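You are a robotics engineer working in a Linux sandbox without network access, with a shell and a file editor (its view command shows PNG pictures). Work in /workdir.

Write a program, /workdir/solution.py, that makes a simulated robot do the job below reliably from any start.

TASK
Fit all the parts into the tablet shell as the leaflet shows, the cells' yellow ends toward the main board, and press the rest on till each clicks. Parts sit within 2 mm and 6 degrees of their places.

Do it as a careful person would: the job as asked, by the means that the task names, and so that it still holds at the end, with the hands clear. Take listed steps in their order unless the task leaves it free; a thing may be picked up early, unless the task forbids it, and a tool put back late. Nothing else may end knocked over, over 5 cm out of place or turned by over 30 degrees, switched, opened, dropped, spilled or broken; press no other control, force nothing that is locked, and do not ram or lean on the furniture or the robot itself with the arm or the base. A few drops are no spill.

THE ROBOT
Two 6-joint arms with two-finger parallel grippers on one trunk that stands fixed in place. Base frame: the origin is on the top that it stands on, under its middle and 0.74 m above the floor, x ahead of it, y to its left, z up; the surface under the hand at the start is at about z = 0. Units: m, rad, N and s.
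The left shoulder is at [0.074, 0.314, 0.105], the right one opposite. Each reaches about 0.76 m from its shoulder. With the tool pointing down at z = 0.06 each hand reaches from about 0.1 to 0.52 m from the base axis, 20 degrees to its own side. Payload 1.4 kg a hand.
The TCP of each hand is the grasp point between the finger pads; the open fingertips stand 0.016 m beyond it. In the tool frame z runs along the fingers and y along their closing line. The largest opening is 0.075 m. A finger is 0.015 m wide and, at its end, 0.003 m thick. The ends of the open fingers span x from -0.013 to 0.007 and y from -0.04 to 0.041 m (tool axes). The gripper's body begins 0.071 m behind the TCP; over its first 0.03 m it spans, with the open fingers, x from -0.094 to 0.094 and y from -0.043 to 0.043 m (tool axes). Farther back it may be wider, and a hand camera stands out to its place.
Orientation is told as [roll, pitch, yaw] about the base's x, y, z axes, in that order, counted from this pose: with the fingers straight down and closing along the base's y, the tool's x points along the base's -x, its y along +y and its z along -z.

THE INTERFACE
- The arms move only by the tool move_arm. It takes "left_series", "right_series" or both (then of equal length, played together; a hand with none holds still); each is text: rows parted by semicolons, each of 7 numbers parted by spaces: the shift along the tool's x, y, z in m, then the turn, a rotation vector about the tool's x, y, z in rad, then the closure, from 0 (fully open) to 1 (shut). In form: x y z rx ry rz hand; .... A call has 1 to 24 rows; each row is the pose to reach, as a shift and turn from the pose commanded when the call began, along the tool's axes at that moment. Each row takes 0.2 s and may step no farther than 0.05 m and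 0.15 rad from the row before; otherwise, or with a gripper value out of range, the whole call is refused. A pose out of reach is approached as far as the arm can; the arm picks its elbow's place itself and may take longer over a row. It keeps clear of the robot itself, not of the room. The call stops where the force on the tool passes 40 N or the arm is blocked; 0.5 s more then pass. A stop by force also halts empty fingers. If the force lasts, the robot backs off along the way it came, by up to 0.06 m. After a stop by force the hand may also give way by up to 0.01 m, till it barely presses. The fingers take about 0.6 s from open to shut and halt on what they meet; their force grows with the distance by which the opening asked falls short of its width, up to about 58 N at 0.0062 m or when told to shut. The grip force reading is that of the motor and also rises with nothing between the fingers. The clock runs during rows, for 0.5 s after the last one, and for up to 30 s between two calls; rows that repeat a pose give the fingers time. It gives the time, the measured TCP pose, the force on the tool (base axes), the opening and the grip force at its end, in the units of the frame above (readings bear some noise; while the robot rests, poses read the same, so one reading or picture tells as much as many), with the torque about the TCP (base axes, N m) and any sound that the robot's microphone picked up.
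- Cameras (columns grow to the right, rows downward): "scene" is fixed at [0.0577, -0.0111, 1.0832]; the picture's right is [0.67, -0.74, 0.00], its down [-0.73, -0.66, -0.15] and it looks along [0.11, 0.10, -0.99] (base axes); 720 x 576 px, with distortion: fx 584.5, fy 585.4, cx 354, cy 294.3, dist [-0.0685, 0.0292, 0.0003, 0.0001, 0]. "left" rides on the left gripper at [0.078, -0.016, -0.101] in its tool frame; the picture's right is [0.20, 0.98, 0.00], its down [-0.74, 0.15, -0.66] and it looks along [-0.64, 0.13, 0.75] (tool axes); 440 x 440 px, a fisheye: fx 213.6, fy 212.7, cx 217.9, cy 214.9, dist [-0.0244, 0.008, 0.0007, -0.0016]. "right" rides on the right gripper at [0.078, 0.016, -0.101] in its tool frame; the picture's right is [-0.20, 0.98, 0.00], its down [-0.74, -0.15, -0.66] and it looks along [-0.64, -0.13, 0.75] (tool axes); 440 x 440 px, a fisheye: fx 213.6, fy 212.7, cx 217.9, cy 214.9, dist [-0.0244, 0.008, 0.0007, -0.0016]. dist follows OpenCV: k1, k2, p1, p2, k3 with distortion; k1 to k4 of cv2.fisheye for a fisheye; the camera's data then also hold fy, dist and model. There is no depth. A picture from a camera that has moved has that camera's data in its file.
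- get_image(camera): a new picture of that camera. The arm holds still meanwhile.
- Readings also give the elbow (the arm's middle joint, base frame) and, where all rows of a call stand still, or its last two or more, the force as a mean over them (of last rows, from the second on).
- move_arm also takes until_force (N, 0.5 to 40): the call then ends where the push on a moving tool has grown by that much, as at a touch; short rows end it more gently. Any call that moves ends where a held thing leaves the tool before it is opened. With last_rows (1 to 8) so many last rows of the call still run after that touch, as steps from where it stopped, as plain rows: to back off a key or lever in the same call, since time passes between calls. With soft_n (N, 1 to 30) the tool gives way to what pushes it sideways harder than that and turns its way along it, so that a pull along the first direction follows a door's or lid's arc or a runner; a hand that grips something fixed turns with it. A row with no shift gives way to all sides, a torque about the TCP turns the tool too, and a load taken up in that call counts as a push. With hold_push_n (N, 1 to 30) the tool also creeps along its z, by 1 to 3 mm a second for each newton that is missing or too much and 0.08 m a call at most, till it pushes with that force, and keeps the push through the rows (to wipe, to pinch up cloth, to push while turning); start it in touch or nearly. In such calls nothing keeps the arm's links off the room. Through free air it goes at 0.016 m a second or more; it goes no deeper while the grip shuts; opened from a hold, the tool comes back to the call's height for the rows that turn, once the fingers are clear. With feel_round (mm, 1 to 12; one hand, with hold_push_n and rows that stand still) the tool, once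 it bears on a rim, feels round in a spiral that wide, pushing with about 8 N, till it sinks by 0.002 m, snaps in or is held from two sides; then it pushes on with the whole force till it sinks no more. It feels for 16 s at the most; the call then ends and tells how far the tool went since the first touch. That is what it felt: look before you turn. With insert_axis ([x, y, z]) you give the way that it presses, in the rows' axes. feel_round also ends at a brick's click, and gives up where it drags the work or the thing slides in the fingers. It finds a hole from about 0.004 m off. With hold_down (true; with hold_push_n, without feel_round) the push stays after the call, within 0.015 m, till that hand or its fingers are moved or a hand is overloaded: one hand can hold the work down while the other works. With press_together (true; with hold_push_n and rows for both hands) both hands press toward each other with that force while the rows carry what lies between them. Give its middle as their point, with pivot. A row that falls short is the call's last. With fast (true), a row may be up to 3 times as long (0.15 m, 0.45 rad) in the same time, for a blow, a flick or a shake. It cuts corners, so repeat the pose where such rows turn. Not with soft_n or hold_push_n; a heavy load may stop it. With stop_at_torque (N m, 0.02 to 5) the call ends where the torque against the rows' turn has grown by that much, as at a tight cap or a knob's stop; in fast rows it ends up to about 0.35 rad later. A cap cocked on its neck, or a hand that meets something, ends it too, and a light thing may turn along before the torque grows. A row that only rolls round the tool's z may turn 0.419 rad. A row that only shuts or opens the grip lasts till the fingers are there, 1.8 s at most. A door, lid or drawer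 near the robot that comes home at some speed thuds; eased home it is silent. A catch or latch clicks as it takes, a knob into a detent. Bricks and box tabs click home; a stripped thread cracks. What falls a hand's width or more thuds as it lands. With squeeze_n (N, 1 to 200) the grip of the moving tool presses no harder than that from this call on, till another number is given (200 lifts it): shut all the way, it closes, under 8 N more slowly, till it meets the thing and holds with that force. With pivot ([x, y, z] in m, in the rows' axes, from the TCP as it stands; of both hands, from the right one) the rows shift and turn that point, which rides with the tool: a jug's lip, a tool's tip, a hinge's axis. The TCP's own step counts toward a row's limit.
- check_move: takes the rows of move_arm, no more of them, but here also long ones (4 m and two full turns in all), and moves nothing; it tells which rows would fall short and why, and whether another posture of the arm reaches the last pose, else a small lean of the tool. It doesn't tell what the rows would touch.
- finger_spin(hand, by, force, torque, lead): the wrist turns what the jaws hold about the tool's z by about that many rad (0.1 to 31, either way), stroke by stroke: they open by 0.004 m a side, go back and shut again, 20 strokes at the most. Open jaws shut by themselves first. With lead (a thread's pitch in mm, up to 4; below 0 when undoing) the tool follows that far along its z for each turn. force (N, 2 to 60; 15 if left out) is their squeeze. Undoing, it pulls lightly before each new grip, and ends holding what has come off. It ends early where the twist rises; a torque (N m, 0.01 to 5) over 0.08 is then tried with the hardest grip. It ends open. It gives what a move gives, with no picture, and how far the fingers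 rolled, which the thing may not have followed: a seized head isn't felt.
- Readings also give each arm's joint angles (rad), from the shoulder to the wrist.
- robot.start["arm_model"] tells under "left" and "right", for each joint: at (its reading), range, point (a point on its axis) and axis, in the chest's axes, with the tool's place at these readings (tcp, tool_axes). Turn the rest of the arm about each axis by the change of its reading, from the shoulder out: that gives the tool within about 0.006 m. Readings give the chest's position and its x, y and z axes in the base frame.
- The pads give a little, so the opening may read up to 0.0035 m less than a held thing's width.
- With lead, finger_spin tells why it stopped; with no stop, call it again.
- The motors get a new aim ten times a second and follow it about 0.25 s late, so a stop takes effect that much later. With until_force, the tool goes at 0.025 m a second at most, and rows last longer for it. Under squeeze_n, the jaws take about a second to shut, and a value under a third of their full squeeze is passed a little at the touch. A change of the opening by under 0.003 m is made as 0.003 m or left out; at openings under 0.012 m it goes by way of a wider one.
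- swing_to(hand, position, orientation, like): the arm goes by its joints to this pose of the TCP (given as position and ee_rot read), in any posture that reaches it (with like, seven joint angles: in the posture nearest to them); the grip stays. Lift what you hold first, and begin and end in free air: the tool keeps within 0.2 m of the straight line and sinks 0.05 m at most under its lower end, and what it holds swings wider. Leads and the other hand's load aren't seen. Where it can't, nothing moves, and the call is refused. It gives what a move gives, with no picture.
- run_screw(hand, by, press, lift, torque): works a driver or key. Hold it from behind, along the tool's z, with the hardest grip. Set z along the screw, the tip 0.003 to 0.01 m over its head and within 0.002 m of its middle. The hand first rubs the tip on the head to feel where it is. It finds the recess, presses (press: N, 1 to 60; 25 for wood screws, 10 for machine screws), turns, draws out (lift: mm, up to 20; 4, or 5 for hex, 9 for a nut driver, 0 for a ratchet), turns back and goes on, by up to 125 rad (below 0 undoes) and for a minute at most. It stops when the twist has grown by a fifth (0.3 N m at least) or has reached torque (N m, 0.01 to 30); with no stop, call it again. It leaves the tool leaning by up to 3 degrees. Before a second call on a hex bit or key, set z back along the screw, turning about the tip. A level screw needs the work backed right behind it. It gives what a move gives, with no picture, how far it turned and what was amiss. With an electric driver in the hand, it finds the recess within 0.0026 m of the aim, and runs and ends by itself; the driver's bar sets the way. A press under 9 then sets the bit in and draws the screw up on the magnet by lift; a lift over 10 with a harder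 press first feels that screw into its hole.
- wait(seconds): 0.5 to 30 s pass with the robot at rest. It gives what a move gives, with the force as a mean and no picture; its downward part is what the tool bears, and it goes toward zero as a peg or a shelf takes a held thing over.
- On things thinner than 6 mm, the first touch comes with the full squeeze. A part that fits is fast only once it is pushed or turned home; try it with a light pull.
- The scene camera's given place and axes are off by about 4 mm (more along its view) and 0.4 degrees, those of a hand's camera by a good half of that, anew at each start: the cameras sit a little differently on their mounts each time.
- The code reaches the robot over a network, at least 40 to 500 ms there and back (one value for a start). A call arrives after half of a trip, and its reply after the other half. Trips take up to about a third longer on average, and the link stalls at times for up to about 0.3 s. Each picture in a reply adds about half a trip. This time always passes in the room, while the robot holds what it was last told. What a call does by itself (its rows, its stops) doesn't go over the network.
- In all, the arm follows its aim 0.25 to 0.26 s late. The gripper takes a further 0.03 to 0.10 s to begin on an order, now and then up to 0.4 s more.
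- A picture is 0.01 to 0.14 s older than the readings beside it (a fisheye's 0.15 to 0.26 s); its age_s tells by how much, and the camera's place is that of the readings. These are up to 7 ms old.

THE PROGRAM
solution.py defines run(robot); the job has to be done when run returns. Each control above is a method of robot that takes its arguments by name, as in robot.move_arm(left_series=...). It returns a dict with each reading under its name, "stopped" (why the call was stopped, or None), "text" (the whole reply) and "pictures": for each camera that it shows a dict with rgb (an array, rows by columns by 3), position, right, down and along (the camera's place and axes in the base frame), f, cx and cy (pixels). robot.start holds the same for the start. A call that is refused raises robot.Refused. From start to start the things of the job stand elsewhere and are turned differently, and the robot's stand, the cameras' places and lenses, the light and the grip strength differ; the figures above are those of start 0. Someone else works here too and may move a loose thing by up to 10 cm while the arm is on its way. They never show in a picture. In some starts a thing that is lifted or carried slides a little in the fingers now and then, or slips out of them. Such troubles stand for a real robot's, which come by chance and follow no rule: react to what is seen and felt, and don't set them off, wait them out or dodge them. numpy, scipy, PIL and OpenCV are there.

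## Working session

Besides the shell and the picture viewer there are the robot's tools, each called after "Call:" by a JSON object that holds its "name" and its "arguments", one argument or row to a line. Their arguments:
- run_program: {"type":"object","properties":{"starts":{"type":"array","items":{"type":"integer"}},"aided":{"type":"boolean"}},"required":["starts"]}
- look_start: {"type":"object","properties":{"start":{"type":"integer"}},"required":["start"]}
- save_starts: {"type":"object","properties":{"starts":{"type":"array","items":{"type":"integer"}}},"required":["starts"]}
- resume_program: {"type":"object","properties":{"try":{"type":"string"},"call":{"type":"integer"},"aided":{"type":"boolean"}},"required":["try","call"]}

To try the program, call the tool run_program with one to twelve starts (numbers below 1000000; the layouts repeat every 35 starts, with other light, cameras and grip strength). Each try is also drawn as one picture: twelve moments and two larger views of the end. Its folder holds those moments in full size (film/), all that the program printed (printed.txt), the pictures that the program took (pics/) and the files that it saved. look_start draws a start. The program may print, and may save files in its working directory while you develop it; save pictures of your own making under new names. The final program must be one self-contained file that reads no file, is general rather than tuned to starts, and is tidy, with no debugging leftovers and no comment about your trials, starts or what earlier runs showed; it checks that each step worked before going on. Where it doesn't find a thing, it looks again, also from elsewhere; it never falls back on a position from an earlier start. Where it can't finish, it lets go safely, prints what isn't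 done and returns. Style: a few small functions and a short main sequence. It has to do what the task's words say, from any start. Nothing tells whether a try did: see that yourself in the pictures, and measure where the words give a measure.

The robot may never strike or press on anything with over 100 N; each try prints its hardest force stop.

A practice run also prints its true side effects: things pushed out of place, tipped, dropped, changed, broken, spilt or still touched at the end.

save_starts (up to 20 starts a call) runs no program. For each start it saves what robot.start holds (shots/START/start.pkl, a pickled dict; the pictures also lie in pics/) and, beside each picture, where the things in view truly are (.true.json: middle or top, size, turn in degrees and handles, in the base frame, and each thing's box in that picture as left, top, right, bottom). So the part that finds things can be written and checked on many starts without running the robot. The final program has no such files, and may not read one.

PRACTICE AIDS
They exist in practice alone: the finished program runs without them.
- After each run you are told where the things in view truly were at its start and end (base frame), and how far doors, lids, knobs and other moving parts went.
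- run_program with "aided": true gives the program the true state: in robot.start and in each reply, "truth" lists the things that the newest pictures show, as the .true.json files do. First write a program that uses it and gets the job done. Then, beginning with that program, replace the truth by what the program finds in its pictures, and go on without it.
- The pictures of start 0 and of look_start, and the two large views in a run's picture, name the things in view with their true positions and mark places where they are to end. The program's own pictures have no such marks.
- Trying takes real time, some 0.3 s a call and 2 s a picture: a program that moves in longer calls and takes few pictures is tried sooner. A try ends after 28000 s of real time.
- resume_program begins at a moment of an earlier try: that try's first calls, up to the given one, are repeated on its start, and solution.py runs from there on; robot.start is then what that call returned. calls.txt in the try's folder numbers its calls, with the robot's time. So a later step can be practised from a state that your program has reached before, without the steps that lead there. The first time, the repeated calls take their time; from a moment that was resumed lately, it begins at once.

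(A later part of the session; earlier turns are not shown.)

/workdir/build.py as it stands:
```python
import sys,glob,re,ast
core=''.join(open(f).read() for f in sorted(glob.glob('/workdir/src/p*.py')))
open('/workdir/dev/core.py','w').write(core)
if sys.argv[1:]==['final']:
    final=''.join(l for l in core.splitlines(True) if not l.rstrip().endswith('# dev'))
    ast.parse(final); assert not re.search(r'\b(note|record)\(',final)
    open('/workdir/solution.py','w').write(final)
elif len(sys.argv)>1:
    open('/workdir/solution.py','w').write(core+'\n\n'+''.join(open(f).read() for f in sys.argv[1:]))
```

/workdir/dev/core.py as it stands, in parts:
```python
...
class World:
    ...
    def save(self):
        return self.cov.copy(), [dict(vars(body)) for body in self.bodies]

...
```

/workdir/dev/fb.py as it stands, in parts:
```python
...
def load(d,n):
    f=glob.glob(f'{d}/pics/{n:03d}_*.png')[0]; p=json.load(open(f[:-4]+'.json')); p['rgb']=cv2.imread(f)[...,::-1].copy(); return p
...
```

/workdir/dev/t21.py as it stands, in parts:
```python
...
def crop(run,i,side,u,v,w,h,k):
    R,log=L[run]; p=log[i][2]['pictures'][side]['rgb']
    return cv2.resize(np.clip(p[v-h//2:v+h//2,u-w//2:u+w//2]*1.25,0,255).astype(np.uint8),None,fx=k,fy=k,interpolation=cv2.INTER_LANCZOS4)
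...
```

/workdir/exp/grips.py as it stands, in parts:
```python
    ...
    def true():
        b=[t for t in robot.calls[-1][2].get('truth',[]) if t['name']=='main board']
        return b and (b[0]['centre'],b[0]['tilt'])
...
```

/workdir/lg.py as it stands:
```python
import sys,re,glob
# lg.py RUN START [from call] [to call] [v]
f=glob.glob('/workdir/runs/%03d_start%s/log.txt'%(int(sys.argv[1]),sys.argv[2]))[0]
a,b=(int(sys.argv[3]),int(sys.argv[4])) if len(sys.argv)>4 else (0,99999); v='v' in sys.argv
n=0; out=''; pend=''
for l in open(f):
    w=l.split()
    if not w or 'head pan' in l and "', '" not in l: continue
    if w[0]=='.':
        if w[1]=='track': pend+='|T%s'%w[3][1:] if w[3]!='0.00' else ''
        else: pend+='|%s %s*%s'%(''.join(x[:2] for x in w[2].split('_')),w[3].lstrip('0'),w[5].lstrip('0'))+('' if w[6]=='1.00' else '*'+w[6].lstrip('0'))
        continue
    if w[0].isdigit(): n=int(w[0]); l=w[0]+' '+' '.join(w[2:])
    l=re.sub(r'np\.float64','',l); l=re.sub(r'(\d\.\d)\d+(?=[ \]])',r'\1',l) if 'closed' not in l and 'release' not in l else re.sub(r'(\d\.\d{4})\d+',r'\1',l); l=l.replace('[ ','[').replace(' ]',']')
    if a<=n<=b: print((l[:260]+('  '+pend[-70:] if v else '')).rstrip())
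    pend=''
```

```bash
cd /workdir; for s in 423 425 417 420 418; do echo "=== $s"; python3 lg.py 64 $s | grep -E "PART|meeting|sight|took|UPSET|DONE|FAIL|OVERT|found|Error|!" | cut -c1-150; done
```

```text
=== 423
5 found shell score 0.9 [304.9 88.1 0.0] -89.79133389054277
7 found left tray score 0.8 [284.0 352.4 -0.0] -94.41763320445247
7 found right tray score 0.8 [288.9 -175.9 -0.0] -93.264554747414
7 found cell score 0.8 [91.6 108.5 0.0] 153.48354136531785
7 found main board score 0.8 [426.1 78.2 0.1] -50.32466210640413
12 found cell score 0.7 [500.6 428.6 0.2] 117.84377520726495
12 PART main board 90
28 meeting 5.0 [0.2 0. 0.1 0. -2.2 2.2] [-21. 0. -3. 0. 3141.5 0.]
36 sight 0.7 [-9.3 7.5 -5.9 -32.3 -102.0 -16.5]
57 took 31.5 32.0 16.1
65 UPSET True
74 PART main board 0
84 found main board BACK score 0.9 [163.9 25.0 0.1] 1.403354864805364
84 PART main board 1
104 meeting 5.0 [0.2 0. 0.1 0. -2.2 2.2] [-21. 0. -3. 0. 3141.5 0.]
112 sight 0.8 [-0.4 4.7 -10.8 -5.2 -34.5 -28.4]
127 took 31.4 32.0 15.5
144 PART main board 2
151 found main board score 0.9 [119.5 -16.6 0.3] 4.945317205465158
192 DONE main board [-0.0 -0.0 -0.0 -0.4 -0.1 2.7]
192 PART charging board 90
209 meeting 1.2 [0.2 0. 0.1 1.2 1.2 -1.2] [0. 0. -3. 2221.4 -2221.4 -0.]
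216 ! move_arm ['heard: thud', 'stopped in row 18 (left hand): the held thing left the tool; the commanded pose is now the measured one']
229 UPSET False
232 PART charging board 0
337 FAIL the charging board is not found
337 PART speaker 90
349 meeting 0.4 [0.2 0. 0.1 1.2 1.2 -1.2] [0. 0. -3. 3141.5 -0. 0.]
356 sight 0.5 [4.0 -1.1 -8.8 -48.1 4.8 -48.2]
369 took 33.5 34.0 15.9
377 UPSET True
390 PART speaker 0
404 meeting 0.4 [0.3 0. 0.1 -0. 2.2 2.2] [0. 0. -3. 2221.4 -2221.4 -0.]
411 sight 0.9 [1.2 7.7 -9.1 47.5 -65.6 -34.6]
420 took 19.5 20.0 15.6
423 ! move_arm ['heard: thud', 'stopped in row 7 (left hand): the held thing left the tool; the commanded pose is now the measured one']
462 found speaker score 0.7 [95.2 124.3 9.3] -118.64128481432509
462 PART speaker 1
496 found speaker score 0.5 [88.3 369.9 2.1] 176.66993446428694
496 PART speaker 2
497 ! check_move ["left hand would fall short: row 7, 8, 9, 10, 11, 12 (row 7: the arm would meet the robot's body; short by 0.0 m and 0.0 rad; no cle
498 ! check_move ["left hand would fall short: row 4, 5, 6, 7, 8, 9, 10, 11 (row 4: the arm would meet the robot's body; short by 0.0 m and 0.0 rad; n
499 ! check_move ["left hand would fall short: row 4, 5, 6, 7, 8, 9, 10, 11 (row 4: the arm would meet the robot's body; short by 0.0 m and 0.0 rad; n
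500 ! check_move ["left hand would fall short: row 4, 5, 6, 7, 8, 9, 10, 11 (row 4: the arm would meet the robot's body; short by 0.0 m and 0.0 rad; n
501 ! check_move ["left hand would fall short: row 5, 6, 7, 8, 9, 10, 11 (row 5: the arm would meet the robot's body; short by 0.0 m and 0.2 rad; no c
502 ! check_move ["left hand would fall short: row 7, 8, 9, 10, 11, 12 (row 7: the arm would meet the robot's body; short by 0.0 m and 0.0 rad; no cle
503 ! check_move ["left hand would fall short: row 4, 5, 6, 7, 8, 9, 10, 11 (row 4: the arm would meet the robot's body; short by 0.0 m and 0.0 rad; n
504 ! check_move ["left hand would fall short: row 5, 6, 7, 8, 9, 10, 11 (row 5: the arm would meet the robot's body; short by 0.0 m and 0.2 rad; no c
505 ! check_move ["left hand would fall short: row 7, 8, 9, 10, 11, 12 (row 7: the arm would meet the robot's body; short by 0.0 m and 0.0 rad; no cle
506 ! check_move ["left hand would fall short: row 6, 7, 8, 9, 10, 11, 12 (row 6: the arm would meet the robot's body; short by 0.0 m and 0.0 rad; no 
507 ! check_move ["left hand would fall short: row 7, 8, 9, 10, 11, 12, 13 (row 7: the arm would meet the robot's body; short by 0.0 m and 0.1 rad; no
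508 ! check_move ["left hand would fall short: row 5, 6, 7, 8, 9, 10, 11 (row 5: the arm would meet the robot's body; short by 0.0 m and 0.0 rad; no c
509 ! check_move ["left hand would fall short: row 6, 7, 8, 9, 10, 11, 12 (row 6: the arm would meet the robot's body; short by 0.0 m and 0.0 rad; no 
510 ! check_move ["left hand would fall short: row 6, 7, 8, 9, 10, 11, 12 (row 6: the arm would meet the robot's body; short by 0.0 m and 0.0 rad; no 
511 ! check_move ["left hand would fall short: row 7, 8, 9, 10, 11, 12, 13 (row 7: the arm would meet the robot's body; short by 0.0 m and 0.1 rad; no
512 ! check_move ["left hand would fall short: row 7, 8, 9, 10, 11, 12, 13 (row 7: the arm would meet the robot's body; short by 0.0 m and 0.2 rad; no
513 ! check_move ["left hand would fall short: row 7, 8, 9, 10, 11, 12, 13, 14 (row 7: the arm would meet the robot's body; short by 0.0 m and 0.0 rad
514 ! check_move ["left hand would fall short: row 6, 7, 8, 9, 10, 11, 12 (row 6: the arm would meet the robot's body; short by 0.0 m and 0.0 rad; no 
515 ! check_move ["left hand would fall short: row 6, 7, 8, 9, 10, 11, 12 (row 6: the arm would meet the robot's body; short by 0.0 m and 0.0 rad; no 
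516 ! check_move ["left hand would fall short: row 7, 8, 9, 10, 11, 12, 13, 14 (row 7: the arm would meet the robot's body; short by 0.0 m and 0.0 rad
517 ! check_move ["left hand would fall short: row 6, 7, 8, 9, 10, 11, 12 (row 6: the arm would meet the robot's body; short by 0.0 m and 0.0 rad; no 
518 ! check_move ["left hand would fall short: row 7, 8, 9, 10, 11, 12, 13, 14 (row 7: the arm would meet the robot's body; short by 0.0 m and 0.0 rad
519 ! check_move ["left hand would fall short: row 8, 9, 10, 11, 12, 13, 14, 15 (row 8: the arm would meet the robot's body; short by 0.0 m and 0.0 ra
520 ! check_move ["left hand would fall short: row 8, 9, 10, 11, 12, 13, 14, 15 (row 8: the arm would meet the robot's body; short by 0.0 m and 0.0 ra
521 ! check_move ["left hand would fall short: row 9, 10, 11, 12, 13, 14, 15, 16 (row 9: the arm would meet the robot's body; short by 0.0 m and 0.0 r
522 ! check_move ["left hand would fall short: row 5, 6, 7, 8, 9, 10, 11 (row 5: the arm would meet the robot's body; short by 0.0 m and 0.0 rad; no c
523 ! check_move ["left hand would fall short: row 5, 6, 7, 8, 9, 10, 11 (row 5: the arm would meet the robot's body; short by 0.0 m and 0.1 rad; no c
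524 ! check_move ["left hand would fall short: row 9, 10, 11, 12, 13, 14, 15, 16 (row 9: the arm would meet the robot's body; short by 0.0 m and 0.0 r
525 ! check_move ["left hand would fall short: row 6, 7, 8, 9, 10, 11, 12, 13 (row 6: the arm would meet the robot's body; short by 0.0 m and 0.2 rad;
526 ! check_move ["left hand would fall short: row 7, 8, 9, 10, 11, 12, 13, 14 (row 7: the arm would meet the robot's body; short by 0.0 m and 0.0 rad
539 ! check_move ["left hand would fall short: row 7, 8, 9, 10, 11, 12 (row 7: the arm would meet the robot's body; short by 0.0 m and 0.0 rad; no cle
561 found speaker score 0.4 [94.7 329.2 -2.2] -142.6448223041721
561 PART speaker 3
562 ! check_move ["left hand would fall short: row 5, 6, 7, 8, 9, 10, 11, 12 (row 5: the arm would meet the robot's body; short by 0.0 m and 0.0 rad; 
563 ! check_move ["left hand would fall short: row 5, 6, 7, 8, 9, 10, 11, 12 (row 5: the arm would meet the robot's body; short by 0.0 m and 0.0 rad; 
564 ! check_move ["left hand would fall short: row 5, 6, 7, 8, 9, 10, 11, 12 (row 5: the arm would meet the robot's body; short by 0.0 m and 0.1 rad; 
565 ! check_move ["left hand would fall short: row 5, 6, 7, 8, 9, 10, 11 (row 5: the arm would meet the robot's body; short by 0.0 m and 0.1 rad; no c
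566 ! check_move ["left hand would fall short: row 5, 6, 7, 8, 9, 10, 11 (row 5: the arm would meet the robot's body; short by 0.0 m and 0.1 rad; no c
567 ! check_move ["left hand would fall short: row 5, 6, 7, 8, 9, 10, 11 (row 5: the arm would meet the robot's body; short by 0.0 m and 0.2 rad; no c
568 ! check_move ["left hand would fall short: row 8, 9, 10, 11, 12, 13, 14, 15 (row 8: the arm would meet the robot's body; short by 0.0 m and 0.0 ra
569 ! check_move ["left hand would fall short: row 5, 6, 7, 8, 9, 10, 11 (row 5: the arm would meet the robot's body; short by 0.0 m and 0.1 rad; no c
570 ! check_move ["left hand would fall short: row 8, 9, 10, 11, 12, 13, 14, 15 (row 8: the arm would meet the robot's body; short by 0.0 m and 0.0 ra
571 ! check_move ["left hand would fall short: row 2, 3, 4, 5, 6, 7, 8 (row 2: the arm would meet the robot's body; short by 0.0 m and 0.3 rad; no cle
572 ! check_move ["left hand would fall short: row 2, 3, 4, 5, 6, 7, 8 (row 2: the arm would meet the robot's body; short by 0.0 m and 0.3 rad; no cle
573 ! check_move ["left hand would fall short: row 8, 9, 10, 11, 12, 13, 14, 15 (row 8: the arm would meet the robot's body; short by 0.0 m and 0.0 ra
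574 ! check_move ["left hand would fall short: row 8, 9, 10, 11, 12, 13, 14, 15 (row 8: the arm would meet the robot's body; short by 0.0 m and 0.0 ra
575 ! check_move ["left hand would fall short: row 2, 3, 4, 5, 6, 7, 8 (row 2: the arm would meet the robot's body; short by 0.0 m and 0.2 rad; no cle
576 ! check_move ["left hand would fall short: row 2, 3, 4, 5, 6, 7, 8 (row 2: the arm would meet the robot's body; short by 0.0 m and 0.4 rad; no cle
577 ! check_move ["left hand would fall short: row 8, 9, 10, 11, 12, 13, 14, 15 (row 8: the arm would meet the robot's body; short by 0.0 m and 0.0 ra
578 ! check_move ["left hand would fall short: row 5, 6, 7, 8, 9, 10, 11 (row 5: the arm would meet the robot's body; short by 0.0 m and 0.1 rad; no c
579 ! check_move ["left hand would fall short: row 9, 10, 11, 12, 13, 14, 15, 16 (row 9: the arm would meet the robot's body; short by 0.0 m and 0.0 r
580 ! check_move ["left hand would fall short: row 5, 6, 7, 8, 9, 10, 11 (row 5: the arm would meet the robot's body; short by 0.0 m and 0.2 rad; no c
581 ! check_move ["left hand would fall short: row 8, 9, 10, 11, 12, 13, 14, 15, 16 (row 8: the arm would meet the robot's body; short by 0.0 m and 0.
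582 ! check_move ["left hand would fall short: row 5, 6, 7, 8, 9, 10, 11, 12 (row 5: the arm would meet the robot's body; short by 0.0 m and 0.1 rad; 
583 ! check_move ["left hand would fall short: row 2, 3, 4, 5, 6, 7, 8 (row 2: the arm would meet the robot's body; short by 0.0 m and 0.2 rad; no cle
584 ! check_move ["left hand would fall short: row 2, 3, 4, 5, 6, 7, 8 (row 2: the arm would meet the robot's body; short by 0.0 m and 0.1 rad; no cle
585 ! check_move ["left hand would fall short: row 6, 7, 8, 9, 10, 11, 12, 13, 14 (row 6: the arm would meet the robot's body; short by 0.0 m and 0.0 
586 ! check_move ["left hand would fall short: row 3, 4, 5, 6, 7, 8, 9 (row 3: the arm would meet the robot's body; short by 0.0 m and 0.0 rad; no cle
587 ! check_move ["left hand would fall short: row 9, 10, 11, 12, 13, 14, 15, 16, 17, 18, 19, 20, 21, 22, 23, 24 (row 9: the arm would meet the robot'
588 ! check_move ["left hand would fall short: row 10, 11, 12, 13, 14, 15, 16, 17, 18, 19, 20, 21, 22, 23, 24 (row 10: the arm would meet the robot's 
589 ! check_move ["left hand would fall short: row 9, 10, 11, 12, 13, 14, 15, 16 (row 9: the arm would meet the robot's body; short by 0.0 m and 0.0 r
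590 ! check_move ["left hand would fall short: row 9, 10, 11, 12, 13, 14, 15, 16, 17, 18, 19, 20, 21, 22, 23, 24 (row 9: the arm would meet the robot'
591 ! check_move ["left hand would fall short: row 3, 4, 5, 6, 7, 8, 9 (row 3: the arm would meet the robot's body; short by 0.0 m and 0.0 rad; no cle
592 ! check_move ["left hand would fall short: row 4, 5, 6, 7, 8, 9, 10, 11 (row 4: the arm would meet the robot's body; short by 0.0 m and 0.1 rad; n
593 ! check_move ["left hand would fall short: row 4, 5, 6, 7, 8, 9, 10, 11 (row 4: the arm would meet the robot's body; short by 0.0 m and 0.0 rad; n
594 ! check_move ["left hand would fall short: row 4, 5, 6, 7, 8, 9, 10 (row 4: the arm would meet the robot's body; short by 0.0 m and 0.0 rad; no cl
595 ! check_move ["left hand would fall short: row 5, 6, 7, 8, 9, 10, 11 (row 5: the arm would meet the robot's body; short by 0.0 m and 0.1 rad; no c
596 ! check_move ["left hand would fall short: row 4, 5, 6, 7, 8, 9, 10, 11 (row 4: the arm would meet the robot's body; short by 0.0 m and 0.1 rad; n
597 ! check_move ["left hand would fall short: row 5, 6, 7, 8, 9, 10, 11 (row 5: the arm would meet the robot's body; short by 0.0 m and 0.0 rad; no c
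598 ! check_move ["left hand would fall short: row 7, 8, 9, 10, 11, 12, 13 (row 7: the arm would meet the robot's body; short by 0.0 m and 0.1 rad; no
599 ! check_move ["left hand would fall short: row 4, 5, 6, 7, 8, 9, 10, 11 (row 4: the arm would meet the robot's body; short by 0.0 m and 0.1 rad; n
600 ! check_move ["left hand would fall short: row 5, 6, 7, 8, 9, 10, 11 (row 5: the arm would meet the robot's body; short by 0.0 m and 0.1 rad; no c
601 ! check_move ["left hand would fall short: row 7, 8, 9, 10, 11, 12, 13 (row 7: the arm would meet the robot's body; short by 0.0 m and 0.2 rad; no
602 ! check_move ["left hand would fall short: row 5, 6, 7, 8, 9, 10, 11 (row 5: the arm would meet the robot's body; short by 0.0 m and 0.0 rad; no c
603 ! check_move ["left hand would fall short: row 5, 6, 7, 8, 9, 10, 11 (row 5: the arm would meet the robot's body; short by 0.0 m and 0.1 rad; no c
604 ! check_move ["left hand would fall short: row 4, 5, 6, 7, 8, 9, 10 (row 4: the arm would meet the robot's body; short by 0.0 m and 0.0 rad; no cl
605 ! check_move ["left hand would fall short: row 7, 8, 9, 10, 11, 12, 13, 14 (row 7: the arm would meet the robot's body; short by 0.0 m and 0.0 rad
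606 ! check_move ["left hand would fall short: row 4, 5, 6, 7, 8, 9, 10, 11 (row 4: the arm would meet the robot's body; short by 0.0 m and 0.1 rad; n
607 ! check_move ["left hand would fall short: row 7, 8, 9, 10, 11, 12, 13, 14 (row 7: the arm would meet the robot's body; short by 0.0 m and 0.0 rad
608 ! check_move ["left hand would fall short: row 6, 7, 8, 9, 10, 11, 12 (row 6: the arm would meet the robot's body; short by 0.0 m and 0.0 rad; no 
609 ! check_move ["left hand would fall short: row 4, 5, 6, 7, 8, 9, 10 (row 4: the arm would meet the robot's body; short by 0.0 m and 0.0 rad; no cl
610 ! check_move ["left hand would fall short: row 2, 3, 4, 5, 6, 7, 8, 9 (row 2: the arm would meet the robot's body; short by 0.0 m and 0.5 rad; no 
611 ! check_move ["left hand would fall short: row 3, 4, 5, 6, 7, 8, 9, 10 (row 3: the arm would meet the robot's body; short by 0.0 m and 0.2 rad; no
612 ! check_move ["left hand would fall short: row 2, 3, 4, 5, 6, 7, 8, 9 (row 2: the arm would meet the robot's body; short by 0.0 m and 0.0 rad; no 
613 ! check_move ["left hand would fall short: row 6, 7, 8, 9, 10, 11, 12, 13 (row 6: the arm would meet the robot's body; short by 0.0 m and 0.0 rad;
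614 ! check_move ["left hand would fall short: row 5, 6, 7, 8, 9, 10, 11, 12 (row 5: the arm would meet the robot's body; short by 0.0 m and 0.0 rad; 
615 ! check_move ["left hand would fall short: row 8, 9, 10, 11, 12, 13, 14, 15 (row 8: the arm would meet the robot's body; short by 0.0 m and 0.0 ra
616 ! check_move ["left hand would fall short: row 2, 3, 4, 5, 6, 7, 8, 9, 10 (row 2: the arm would meet the robot's body; short by 0.0 m and 0.0 rad;
617 ! check_move ["left hand would fall short: row 10, 11, 12, 13, 14, 15, 16, 17 (row 10: the arm would meet the robot's body; short by 0.0 m and 0.1
618 ! check_move ["left hand would fall short: row 9, 10, 11, 12, 13, 14, 15, 16, 17 (row 9: the arm would meet the robot's body; short by 0.0 m and 0
619 ! check_move ["left hand would fall short: row 7, 8, 9, 10, 11, 12, 13, 14 (row 7: the arm would meet the robot's body; short by 0.0 m and 0.0 rad
620 ! check_move ["left hand would fall short: row 7, 8, 9, 10, 11, 12, 13, 14 (row 7: the arm would meet the robot's body; short by 0.0 m and 0.0 rad
621 ! check_move ["left hand would fall short: row 10, 11, 12, 13, 14, 15, 16, 17, 18, 19, 20 (row 10: the arm would meet the robot's body; short by 0
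625 ! check_move ["left hand would fall short: row 4, 5, 6, 7, 8 (row 4: the arm would meet the robot's body; short by 0.0 m and 0.0 rad; another post
641 found speaker score 0.6 [217.8 478.9 -12.3] 170.23679202845432
641 PART speaker 4
    if not (part.found and carry(bench, part)):
    if len(s.calls)>CAP_CALLS: raise RuntimeError('call cap')
RuntimeError: call cap
=== 425
5 found shell score 0.6 [308.1 -401.7 -0.0] -90.32420898710212
7 found left tray score 0.9 [250.4 -103.1 -0.0] -107.87976343496479
7 found cell score 0.8 [477.7 -121.3 -0.0] -32.19087901091397
7 found cell score 0.7 [380.8 -29.7 2.4] -31.732856206500667
7 found main board score 0.8 [127.4 -599.7 -0.0] 101.3967398072769
12 found right tray score 0.7 [350.7 -683.9 -0.0] -86.22148213448871
12 PART main board 0
49 DONE main board [-0. 0.1 -0.0 -0.1 -0.4 -6.4]
49 PART charging board 0
86 DONE charging board [0.0 0.0 0.0 -0.1 -0.1 1.4]
86 PART long ribbon 90
101 ! move_arm ["right hand out of reach, approached as far as the arm can: row 3 (row 3: the arm can't take that pose from this posture; short by 0.0
102 PART long ribbon 91
106 PART long ribbon 0
114 found long ribbon score 0.5 [388.9 -670.2 13.2] -17.668533799074137
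114 PART long ribbon 1
150 DONE long ribbon [-0.2 0.4 0.0 -0.6 0.0 -1.9]
150 PART short ribbon 90
154 found short ribbon score 0.5 [283.7 -733.7 6.4] -133.01465989559205
173 meeting 7.5 [0.2 0. 0.1 -1.2 -1.2 -1.2] [0. 0. -3. 2221.4 -2221.4 -0.]
181 sight 0.8 [-2.8 24.0 1.7 16.6 0.6 37.1]
194 took 0.0 10.0 0.0
198 sight 0.7 [-3.3 20.3 8.4 2.6 5.3 64.5]
211 took 0.0 10.0 25.3
215 sight 0.7 [-1.8 25.1 2.3 12.7 1.0 43.2]
230 took 11.1 10.0 20.3
237 UPSET True
246 PART short ribbon 0
264 meeting 4.5 [0.2 0. 0.1 -1.2 -1.2 -1.2] [0. -11. -3. 2221.4 -2221.4 -0.]
272 sight 0.7 [-2.2 3.8 -2.9 -43.7 5.8 72.8]
281 took 0.0 12.0 29.2
287 sight 0.7 [-3.7 6.7 -7.8 31.6 3.2 83.4]
298 took 11.1 12.0 15.9
317 PART short ribbon 1
482 PART short ribbon 2
634 OVERTURNED 10
634 PART short ribbon 3
    if not (part.found and carry(bench, part)):
    if len(s.calls)>CAP_CALLS: raise RuntimeError('call cap')
RuntimeError: call cap
=== 417
5 found shell score 0.5 [314.1 -414.2 0.2] -89.9423248229491
7 found left tray score 0.8 [249.8 -127.8 0.] -99.82415802536244
7 found cell score 0.8 [127.2 -31.4 2.7] 161.43299499101158
7 found cell score 0.7 [473.5 -111.5 0.0] 153.94715838137975
7 found main board score 0.7 [47.2 -609.4 0.1] -97.62790673159417
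18 found right tray score 0.8 [349.6 -665.9 0.0] -92.9773299208889
18 PART main board 0
54 DONE main board [-0.0 0.0 -0.1 -0.3 -0.2 1.4]
54 PART long can 90
70 meeting 4.6 [0.2 0. 0.1 -0.2 -1.8 -1.7] [0. 0. -3. 2221.4 -2221.4 -0.]
78 sight 0.5 [25.0 -26.2 -14.9 8.3 -30.2 -66.1]
105 took 0.0 30.0 0.0
109 sight 0.6 [-9.9 -3.3 -0.9 -1.0 -15.9 56.1]
118 took 29.3 30.0 15.4
125 UPSET True
136 PART long can 0
154 meeting 4.9 [0.3 0. 0.1 -0. 2.2 2.2] [0. 0. -3. 2221.4 -2221.4 -0.]
161 sight 0.5 [26.2 1.9 5.7 -2.1 -40.8 44.2]
180 took 0.0 30.0 43.8
184 sight 0.5 [-3.6 -3.2 -8.8 58.0 -23.4 81.6]
197 took 29.4 30.0 17.1
224 PART long can 1
267 DONE long can [0.0 -0.0 0.0 0.0 0.0 -1.2]
267 PART short can 90
279 meeting 11.8 [0.2 0. 0.1 -0. 2.2 2.2] [0. 0. -3. 2221.4 -2221.4 -0.]
286 sight 0.5 [-4.2 -5.9 -0.7 -20.1 -16.9 23.8]
301 took 13.8 22.0 16.2
305 sight 0.5 [-5.8 0.9 -13.0 -41.8 9.8 40.6]
318 took 21.6 22.0 16.5
326 UPSET True
335 PART short can 0
357 meeting 12.4 [0.3 0. 0.1 -1.2 1.2 1.2] [0. 0. -3. 3141.5 -0. 0.]
364 sight 0.5 [5.6 -3.4 2.0 12.4 50.4 28.2]
373 took 0.0 16.0 11.2
379 sight 0.5 [6.4 -3.9 3.7 -3.3 52.6 19.]
388 took 0.0 16.0 28.4
392 sight 0.5 [6.2 -5.0 3. -6.5 71.6 26.1]
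407 took 15.2 16.0 15.4
428 PART short can 1
485 DONE short can [0.0 -0.1 0.0 0.0 -0.0 -0.1]
485 PART spreader 90
507 meeting 4.9 [0.2 0. 0.1 -0. 2.2 2.2] [16. 0. -3. 3141.5 -0. 0.]
515 sight 0.8 [-6.2 -3.4 -9.0 0.1 -30.4 54.1]
524 took 17.2 18.0 14.6
532 UPSET True
541 PART spreader 0
558 ! move_arm ['stopped in row 3 (right hand): the held thing left the tool; the commanded pose is now the measured one']
560 PART spreader 1
576 ! move_arm ['stopped in row 3 (right hand): the held thing left the tool; the commanded pose is now the measured one']
578 PART spreader 2
592 ! move_arm ['stopped in row 3 (right hand): the held thing left the tool; the commanded pose is now the measured one']
594 PART spreader 3
608 ! move_arm ['stopped in row 3 (right hand): the held thing left the tool; the commanded pose is now the measured one']
610 PART spreader 4
630 ! move_arm ['stopped in row 3 (right hand): the held thing left the tool; the commanded pose is now the measured one']
632 PART spreader 5
    if not (part.found and carry(bench, part)):
    if len(s.calls)>CAP_CALLS: raise RuntimeError('call cap')
RuntimeError: call cap
=== 420
5 found shell score 0.9 [316.4 86.4 0.0] -89.86241939343164
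7 found left tray score 0.9 [267.6 371.5 -0.1] -95.80174012318328
7 found right tray score 0.8 [319.7 -203.2 -0.0] -107.89687069384428
7 found cell score 0.9 [439.4 45.7 0.4] 119.09984655138129
7 found cell score 0.8 [340.5 468.7 5.8] -55.02673564891008
7 found main board score 0.9 [177.3 -242.9 4.6] 61.62702360613465
7 PART speaker 90
23 meeting 0.4 [0.2 0. 0.1 1.2 1.2 -1.2] [0. 0. -3. 3141.5 -0. 0.]
30 sight 0.8 [8.2 22.7 -17.3 15.3 -19.6 -32.1]
45 took 33.5 34.0 16.0
53 UPSET True
64 PART speaker 0
76 meeting 0.4 [0.2 0. 0.1 -1.2 -1.2 -1.2] [0. 0. -3. 2221.4 -2221.4 -0.]
84 sight 0.7 [8.0 -17.7 -9.2 8.4 -46.1 15.8]
101 took 19.4 20.0 15.8
136 DONE speaker [0.1 0.1 0.0 -0.2 0.0 -0.1]
136 PART charging board 90
155 meeting 1.2 [0.2 0. 0.1 -1.2 -1.2 -1.2] [0. 0. -3. 2221.4 -2221.4 -0.]
164 sight 0.9 [5.7 -5.0 -7.7 15.1 -43.5 3124.0]
181 took 43.5 44.0 16.5
189 UPSET True
198 PART charging board 0
207 found charging board BACK score 0.7 [188.0 91.4 -0.0] 88.49176385564458
207 PART charging board 1
225 meeting 0.4 [0.2 0. 0.1 -1.2 -1.2 -1.2] [0. 0. -3. 0. 3141.5 0.]
233 sight 0.6 [7.9 -4.4 -2.6 -173.8 -20.4 3109.2]
248 took 15.4 16.0 16.0
265 PART charging board 2
303 DONE charging board [-0.1 -0.0 0.0 0.3 0.1 -2.7]
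303 PART speaker 90
317 meeting 0.4 [0.2 0. 0.1 1.2 1.2 -1.2] [0. 0. -3. 3141.5 -0. 0.]
324 sight 0.7 [2.6 3.1 -7.7 65.8 1.6 15.2]
337 took 33.5 34.0 15.1
344 UPSET True
353 PART speaker 0
369 meeting 0.4 [0.2 0. 0.1 -1.2 -1.2 -1.2] [0. 0. -3. 2221.4 -2221.4 -0.]
377 sight 0.8 [4.7 -1.5 -3.1 -8.8 -37.9 -6.0]
388 took 19.4 20.0 16.2
460 DONE speaker [0.2 -0.0 0.0 -0.0 0.2 0.2]
=== 418
5 found shell score 0.8 [319.0 -13.3 0.0] -90.02498456618348
7 found left tray score 0.9 [351.5 242.2 -0.1] -88.06850381992963
7 found right tray score 0.8 [329.3 -265.8 -0.1] -92.24357109049375
7 found cell score 0.6 [501.9 295.3 2.5] 152.76373594709818
25 found main board score 0.6 [163.8 -381.8 -0.2] 52.91847541931782
44 found cell score 0.7 [242.3 446.3 -0.0] 67.0930603482336
44 PART main board 90
62 meeting 1.0 [0.2 0. 0.1 -1.5 -0. -0.] [-21. 0. -3. 0. 3141.5 0.]
71 sight 0.8 [-1.0 -1.1 -2.1 -11.8 2.8 -8.6]
82 took 31.5 32.0 14.6
89 UPSET True
100 PART main board 0
107 found main board BACK score 0.9 [159.0 -8.0 -0.5] -0.40283519666575573
107 PART main board 1
124 meeting 1.0 [0.2 0. 0.1 0. -2.2 2.2] [-21. 0. -3. 3141.5 -0. 0.]
132 sight 0.8 [1.0 -1.3 -2.9 0.6 29.4 -6.8]
141 took 31.4 32.0 15.2
178 DONE main board [-0. 0.1 -0.0 -0.0 -0.5 -0.7]
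178 PART cell 0
214 DONE cell [0.0 0.0 0.0 0.0 -0.0 -0.4]
214 PART cell 0
256 DONE cell [-0.1 -0.2 -0.0 -0.1 -0.1 1.1]
256 PART short ribbon 90
273 meeting 0.5 [0.2 0. 0.1 -1.2 -1.2 -1.2] [0. -11. -3. 2221.4 -2221.4 -0.]
279 ! move_arm ['heard: thud', 'stopped in row 22 (right hand): the held thing left the tool; the commanded pose is now the measured one']
294 UPSET False
297 PART short ribbon 0
319 found short ribbon score 0.5 [349.6 -271.8 13.0] -77.62874781201404
319 PART short ribbon 1
345 ! check_move ["right hand would fall short: row 5, 6, 7, 8, 9, 10 (row 5: the arm would meet the robot's body; short by 0.0 m and 0.3 rad; no clea
366 found short ribbon score 0.4 [347.6 -206.9 14.4] -65.68199242548165
366 PART short ribbon 2
434 found short ribbon score 0.4 [350.2 -273.3 13.4] -73.081586789214
434 PART short ribbon 3
514 ! check_move ["right hand would fall short: row 8, 9 (row 8: the arm would meet the robot's body; short by 0.0 m and 0.0 rad; another posture of t
515 ! check_move ["right hand would fall short: row 9 (row 9: the arm would meet the robot's body; short by 0.0 m and 0.0 rad; another posture of the 
545 FAIL the short ribbon is not found
```

```bash
cd /workdir && mkdir -p bak/src_ctx18_v3 && cp src/*.py bak/src_ctx18_v3/ && python3 build.py final && cp solution.py bak/final_v3.py; ls shots | tr '\n' ' '; ls shots/11 shots/11/pics; python3 - <<'E'
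import json,glob
for f in glob.glob('/workdir/shots/11/pics/*true.json'):
    d=json.load(open(f))
    for t in (d if isinstance(d,list) else d.get('things',d)):
        if isinstance(t,dict) and 'board' in t['name']: print(f[-25:],t)
E
ls runs | grep -E "^04[0-3]|^039"; ls exp
```

```text
0 1 10 11 12 13 14 15 16 17 18 19 2 20 21 22 23 24 25 26 27 28 29 3 30 31 32 33 34 4 5 6 7 8 9 shots/11:
pics
start.pkl

shots/11/pics:
000_left.json
000_left.png
000_left.true.json
000_right.json
000_right.png
000_right.true.json
000_scene.json
000_scene.png
000_scene.true.json
/pics/000_scene.true.json {'name': 'main board', 'centre': [0.141, -0.447, 0.009], 'size': [0.104, 0.032, 0.003], 'yaw': 47.0, 'tilt': 10, 'foot_top_z': [0.0, 0.019], 'box': [460, 187, 490, 203]}
/pics/000_scene.true.json {'name': 'charging board', 'centre': [0.179, -0.416, 0.015], 'size': [0.044, 0.016, 0.005], 'yaw': 87.0, 'tilt': 10, 'foot_top_z': [0.012, 0.019], 'box': [452, 183, 471, 201]}
/pics/000_right.true.json {'name': 'main board', 'centre': [0.141, -0.447, 0.009], 'size': [0.104, 0.032, 0.003], 'yaw': 47.0, 'tilt': 10, 'foot_top_z': [0.0, 0.019], 'box': [332, 43, 414, 137]}
/pics/000_right.true.json {'name': 'charging board', 'centre': [0.179, -0.416, 0.015], 'size': [0.044, 0.016, 0.005], 'yaw': 87.0, 'tilt': 10, 'foot_top_z': [0.012, 0.019], 'box': [381, 109, 415, 140]}
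1/pics/000_left.true.json {'name': 'main board', 'centre': [0.141, -0.447, 0.009], 'size': [0.104, 0.032, 0.003], 'yaw': 47.0, 'tilt': 10, 'foot_top_z': [0.0, 0.019]}
1/pics/000_left.true.json {'name': 'charging board', 'centre': [0.179, -0.416, 0.015], 'size': [0.044, 0.016, 0.005], 'yaw': 87.0, 'tilt': 10, 'foot_top_z': [0.012, 0.019]}
039_start320
039_start321
039_start322
039_start326
039_start350
039_start353
040_start326
040_start361
040_start396
041_start326
041_start361
042_start326
042_start361
043_start326
043_start361
common.py
e1.py
e2.py
e3.py
e4.py
e5.py
e6.py
flat.py
flip.py
grips.py
hand.py
hop.py
lab.py
late.py
main.py
mix.py
near.py
reach.py
scrape.py
shove.py
skew.py
slips.py
tangle.py
turn.py
two.py
```

```bash
cd /workdir && ls runs/039_start326 runs/043_start326 runs/040_start326; ls runs/043_start326/pics | head -3; python3 lg.py 39 326 0 140 | cut -c1-170 | grep -v miss | head -70; cat exp/scrape.py | head -60
```

```text
runs/039_start326:
calls.txt
film
film.png
log.pkl
log.txt
pics
printed.txt
solution.py

runs/040_start326:
calls.txt
film
film.png
log.pkl
log.txt
pics
printed.txt
solution.py

runs/043_start326:
calls.txt
film
film.png
log.pkl
log.txt
pics
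printed.txt
solution.py
000_left.json
000_left.png
000_right.json
5 found shell score 0.9 [324.4 -210.3 0.0] -89.7535601453383
6 scene [324.7 -210.1 0.0] -89.76090504594218
7 found left tray score 0.9 [240.8 78.2 -0.1] -101.22399985241921
7 found right tray score 0.7 [268.2 -467.8 -0.0] -93.2905405798654
7 settled [11.0 192.7]
7 found cell score 0.8 [378.4 76.7 5.9] 71.73287399696729
7 settled [12.9 14.5]
7 found cell score 0.6 [429.3 174.5 0.0] -93.4189414553792
21 settled [107.3 -139.7]
21 found main board score 0.7 [153.4 -446.5 7.7] 47.301188800847754
21 PART main board 0
21 plan 2.5 right lean 0.0 (6, 2, np.False_) False [0. 48. 19.3]
32 closed 0.0315 [0.12 -0.22 -0.83 1.06 0.44 1.72] plan z -2.9 [0.7 -0.3 1.]
33 clasp [-0.3 0.0 1.1 -0.8 0.2 0.1]
37 in hand [-0.37 0.04 1.13 0.41 -0.93 0.1] release 0.0039 0.72
49 drop [-0.4 0.0 4.4 3.8 1.6 -5.7]
52 lies [-0.6 -0.0 1.0 -6.3 -8.6 -7.8]
57 laid [-0.5 0.0 1.0 -4.7 -10.4 -9.2]
61 laid [-0.3 -0.0 1.3 -8.7 -12.2 -8.8]
67 press (-44, 4) 13 [-0.8 1.1 11.2] []
68 press (-44, 4) 22 [-1.9 0.7 21.] []
69 press (-44, 4) 30 [-4.9 0.1 27.1] []
70 press (-44, 4) 30 [-5.9 -0.8 31.2] []
75 centre [-0.0 -0.0 0.] right (6, 2, np.False_) False
85 squeezed 31.7 -0.1 [-0.0 0.0 1.0 -4.6 0.3 2.4]
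89 centred [0.0 0.1 1.2 -15.6 -12.3 -10.6]
93 laid [-0.0 0.2 1.2 -13.3 -12.9 -12.1]
99 press (44, 4) 13 [-0.3 0.1 13.] []
100 press (44, 4) 22 [-2.6 0.3 19.9] []
101 press (44, 4) 30 [-4.3 0.3 28.7] []
102 press (44, 4) 30 [-5.3 1.4 31.7] []
110 laid [0.0 0.1 1.1 -12.6 -8.2 -11.5]
118 press (0, 0) 13 [-0.4 0.5 11.5] []
119 press (0, 0) 22 [-3. 0.6 19.5] []
120 press (0, 0) 30 [-4.8 0.8 28.4] []
121 press (0, 0) 30 [-6.2 0. 30.3] []
126 centre [0.1 -0.0 0.] right (6, 2, np.False_) False
134 squeezed 31.9 -0.0 [-0.5 0.0 1.0 -0.3 -3. -4.6]
138 centred [-0.0 0.3 1.3 -3.2 -12.8 -10.0]
def job(robot):
    global free_seats
    bench=Bench(robot); bench.survey()
    main,charging=[[p for p in bench.parts if p.name==n][0] for n in ('main board','charging board')]
    way=approach(bench,main); arm=way.arm
    rel=charging.seen_from(main); note('rel',twist(rel)*1e3)
    rims=[flat(0,.067,.0216),flat(.107,0,.0216,-np.pi/2)]
    free_seats=lambda bench,part:[rim@inv(flat(*rel[:2,3],0,heading(rel))) for rim in rims]
    way=approach(bench,main); arm=way.arm; target=way.target
    out=(bench.shell.pose()@target@flat(yaw=heading(rel)))[:3,1]
    assert pick(bench,main,way)
    charging.put(main,rel,[1,1,1,50,50,30])
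    note('placed',place(bench,main,way)); note('rel',twist(charging.local)*1e3)
    arm.go(bench.shell.pose()@target@inv(main.local))
    arm.grip(0,40)
    arm.push(4); note('down',arm.force,offset(bench,main,target)); arm.view()
    for k in range(5):
        ok=arm.push(4,out*.012,10); note('pull',ok,arm.force,arm.width,offset(bench,main,target)); arm.view()
    arm.ease(); arm.view()
```

```bash
cd /workdir && python3 - <<'E'
from PIL import Image
im=Image.open('shots/11/pics/000_right.png').crop((300,20,440,160)).resize((840,840),Image.LANCZOS); im.save('v/a.png')
E
```

```text
(no output)
```

View /workdir/v/a.png

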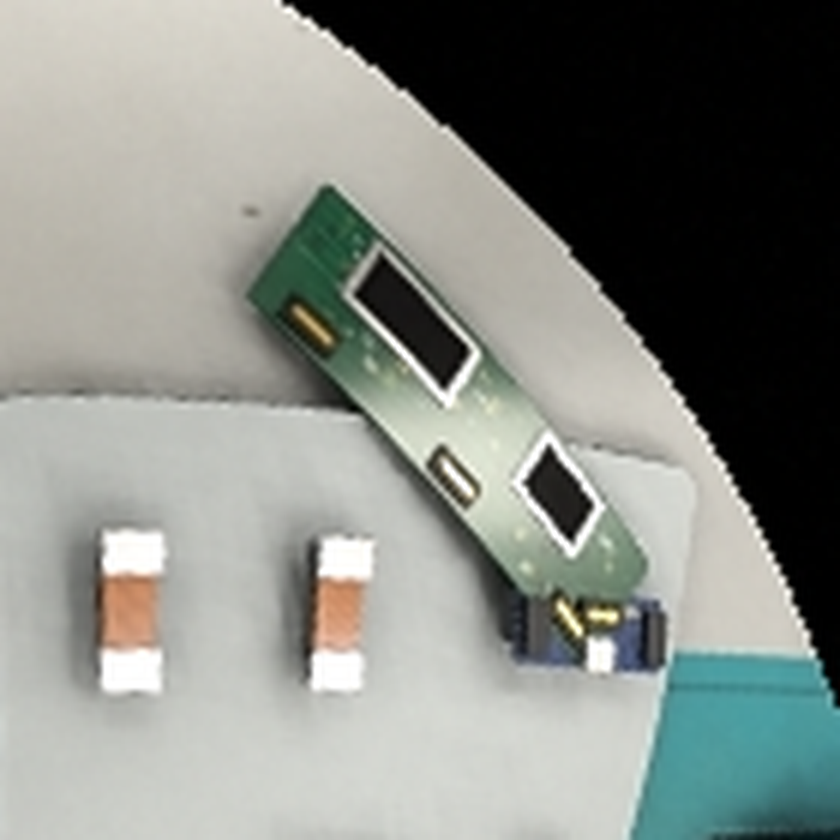

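```bash
cd /workdir && python3 lg.py 64 423 420 497 v | cut -c1-200 | head -60; echo; python3 lg.py 64 423 214 340 v | cut -c1-200 | head -40; echo; python3 lg.py 64 418 277 370 v | cut -c1-200| head -50
```

```text
420 took 19.5 20.0 15.6
423 ! move_arm ['heard: thud', 'stopped in row 7 (left hand): the held thing left the tool; the commanded pose is now the measured one']
429 drop False
432 bare 0.05177399507793273  |T.87|sp .23*.23*.96|sp .25*.11*.89|sp .34*.14*.83
444 lead [368.0 219.4 7.8]  7*1.00*.73|sp .35*.09*.00|sp .29*.00*.00|sp .75*.69*.35|sp .55*.00*.74
462 found speaker score 0.7 [95.2 124.3 9.3] -118.64128481432509  .35|sp .21*.74*.32|sp .77*.96|sp .27*.00*.00|sp .27*.89*.00|sp .65*.96
462 lies [62.1 -174.5 -8.9 -23.5 -101.1 -498.7]
462 PART speaker 1
462 plan 1.8 left lean 0.0 (1, 0, np.False_) False [-99. -48. 18.]
466 bare 0.26415584415584414  |T.81|sp .31*.85*.39|sp .38*.96*.73
469 lead [305.5 220.1 11.1]  *1.00*.76|sp .58*.98*.00|sp .47*1.00*.74|sp .40*.84*.00|sp .35*.80*.00
496 settled [-23.5 -86.3]  87*.00|T.95|sp .16*.00|sp .66*.97*.00|sp .61*.94|sp .52*.17|sp .59*.94
496 found speaker score 0.5 [88.3 369.9 2.1] 176.66993446428694
496 lies [-183.8 -181.8 -15.5 -47.1 91.5 -1625.4]
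496 PART speaker 2
496 plan 12.2 left lean 0.5 (1, 2, np.True_) False [99. -48. 18.]
497 ! check_move ["left hand would fall short: row 7, 8, 9, 10, 11, 12 (row 7: the arm would meet the robot's body; short by 0.0 m and 0.0 rad; no clear posture reaches the last pose from here)"]
497 plan 12.7 left lean 0.3 (0, 2, np.True_) False [-99. -48. 18.]

216 ! move_arm ['heard: thud', 'stopped in row 18 (left hand): the held thing left the tool; the commanded pose is now the measured one']
229 UPSET False
229 drop False
232 bare 0.0018960300634598593  |T.91|chbo .12*.02*.96|chbo .19*.02*.35|chbo .16*.02*.48
232 PART charging board 0  00|chbo .41*.01*.00|chbo .44*.11*.00|chbo .19*.13*.12|chbo .33*.12*.39
271 lead [224.0 168.3 15.4]  00|chbo .25*.00*.00|chbo .19*.01*.00|chbo .75*.09*.10|chbo .00*.00*.00
337 FAIL the charging board is not found  38*.60|chbo .48*.02*.35|chbo .48*.02*.81|chbo .48*.00|chbo .39*.03*.13
337 PART speaker 90
337 plan 1.8 left lean 0.0 (1, 0, np.False_) False [-99. -48. 18.]

279 ! move_arm ['heard: thud', 'stopped in row 22 (right hand): the held thing left the tool; the commanded pose is now the measured one']
288 late [0. 0.0 0.0 -0.1 0.0 0.0]
294 UPSET False
294 drop False
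297 PART short ribbon 0  |T.91|shri .00*.00|shri .19*1.00*.53|shri .19*1.00*.53
297 plan 2.0 right lean 0.0 (3, 0, np.False_) True [40. 25.4 22.9]
304 lead [352.3 -210.8 13.5]  00|shri .52*.95*.29|shri .77*.94*.41|shri .10*.00*.00|shri .27*.16*.00
313 lead [349.1 -269.5 13.6]  80|shri .41*.22*.00|shri .71*.91*.33|shri .63*.94*.44|shri .35*.83*.00
319 found short ribbon score 0.5 [349.6 -271.8 13.0] -77.62874781201404  ri .63*.05*.13|shri .38*.11|shri .61*.92|shri .52*.12*.00|shri .52*.89
319 lies [224.3 15.7 -9.3 160.3 44.7 209.]
319 PART short ribbon 1
319 plan 1.3 right lean 0.0 (3, 0, np.False_) True [40. 25.4 22.9]
323 bare 0.15312499999999998  |T.89|shri .17*.88*.45|shri .10*.33*.00|shri .25*.15*.00
326 lead [350.4 -246.3 13.9]  31|shri .57*.88*.35|shri .19*.00*.00|shri .36*.00*.41|shri .74*.95*.47
345 ! check_move ["right hand would fall short: row 5, 6, 7, 8, 9, 10 (row 5: the arm would meet the robot's body; short by 0.0 m and 0.3 rad; no clear posture reaches the last pose from here; it does
348 lead [347.8 -269.0 13.7]  0|shri .35*.79*.80|shri .47*.51*.80|shri .60*1.00*.00|shri .53*.09*.78
366 found short ribbon score 0.4 [347.6 -206.9 14.4] -65.68199242548165  80|shri .53*.44*.14|shri .44*.78*.75|shri .44*.22*.18|shri .47*.59*.80
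366 lies [159.4 14.2 -8.0 127.1 53.0 418.5]
366 PART short ribbon 2
366 plan 2.1 right lean 0.0 (1, 2, np.False_) False [40. 25.4 22.9]
370 bare 0.12540376211286336  |T.81|shri .16*.79*.47|shri .32*.01*.75
```

```bash
cd /workdir && cat dev/t162.py; cat dev/t160.py; python3 - <<'E'
import pickle
for s,name in (423,'speaker box'),(423,'charging board'),(418,'short ribbon'):
    calls,fits=pickle.load(open(f'/workdir/runs/064_start{s}/log.pkl','rb'))
    last=None
    for k,c in enumerate(calls):
        if isinstance(c[2],dict) and c[2].get('truth'):
            cur=[(t['centre'],t['yaw'],t['tilt']) for t in c[2]['truth'] if t['name']==name and t['centre'][2]<.03]
            for x in cur:
                last=last or []
                if x not in last: last.append(x); print(s,name,k+1,x)
E
```

```text
import sys
from rl import *
r=Run(int(sys.argv[1]),sys.argv[2]); calls=list(map(int,sys.argv[3].split(',')))
tiles=[]
for call in calls:
    while call not in r.by: call+=1
    w,v,B,name=r.case(call)
    want=[b for b in B if b.name==name and b.was=='tool'] or B[:1]
    sk=Sketch(v,B); sk.trace(want); sk.compare(2,.25); sk.pull(np.zeros(len(sk.points)),.5)
    im=overlay(sk,2,(130,60,310,260),v,1.3).copy(); cv2.putText(im,str(call),(5,20),0,.7,(255,255,0),2); tiles.append(im)
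W=int(sys.argv[4]) if len(sys.argv)>4 else 2
while len(tiles)%W: tiles.append(tiles[0]*0)
cv2.imwrite('/workdir/v/a.png',np.vstack([np.hstack(tiles[i:i+W]) for i in range(0,len(tiles),W)])[...,::-1])
import sys, glob, cv2, numpy as np
# whole hand pictures: t160 DIR from to [size] [cols]
d=sys.argv[1]; a,b=int(sys.argv[2]),int(sys.argv[3]); S=int(sys.argv[4]) if len(sys.argv)>4 else 300; W=int(sys.argv[5]) if len(sys.argv)>5 else 5
fs=sorted((int(f.split('/')[-1].split('_')[0]),f) for f in glob.glob(d+'/pics/*.png'))
tiles=[]
for n,f in fs:
    if not a<=n<=b: continue
    im=cv2.imread(f)
    if 'scene' not in f: im=im[60:380,60:380]
    t=cv2.resize(im,(S,S),interpolation=cv2.INTER_AREA)
    cv2.putText(t,f.split('/')[-1][:-4],(3,16),0,.55,(0,255,255),2); tiles.append(t)
while len(tiles)%W: tiles.append(np.zeros_like(tiles[0]))
cv2.imwrite('/workdir/v/a.png',np.vstack([np.hstack(tiles[i:i+W]) for i in range(0,len(tiles),W)]))
print(len(tiles))
423 speaker box 1 ([0.282, 0.421, 0.015], -95.0, 0)
423 speaker box 1 ([0.278, 0.377, 0.015], -95.0, 0)
423 speaker box 1 ([0.275, 0.333, 0.015], -95.0, 0)
423 speaker box 1 ([0.271, 0.289, 0.015], -95.0, 0)
423 speaker box 347 ([0.282, 0.422, 0.015], -95.0, 0)
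423 speaker box 378 ([0.193, 0.089, 0.028], 0.0, 179)
423 speaker box 380 ([0.193, 0.093, 0.012], -1.0, 179)
423 speaker box 382 ([0.19, 0.092, 0.011], -1.0, 178)
423 speaker box 384 ([0.188, 0.09, 0.01], -1.0, 178)
423 speaker box 386 ([0.189, 0.092, 0.007], 0.0, 178)
423 speaker box 387 ([0.189, 0.093, 0.007], 0.0, 178)
423 speaker box 388 ([0.19, 0.093, 0.003], 1.0, 180)
423 speaker box 402 ([0.19, 0.094, 0.003], 1.0, 180)
423 speaker box 423 ([0.255, 0.108, 0.023], 36.0, 180)
423 charging board 1 ([0.216, -0.12, 0.014], 86.0, 0)
423 charging board 206 ([0.217, -0.12, 0.015], 87.0, 1)
423 charging board 216 ([0.408, 0.053, 0.021], 85.0, 59)
423 charging board 217 ([0.43, 0.058, 0.002], 22.0, 178)
418 short ribbon 1 ([0.241, -0.278, 0.013], -92.0, 0)
418 short ribbon 1 ([0.239, -0.322, 0.013], -92.0, 0)
418 short ribbon 271 ([0.241, -0.278, 0.013], -91.0, 0)
418 short ribbon 279 ([0.35, 0.028, 0.024], -157.0, 160)
418 short ribbon 280 ([0.349, 0.028, 0.022], -148.0, 177)
```

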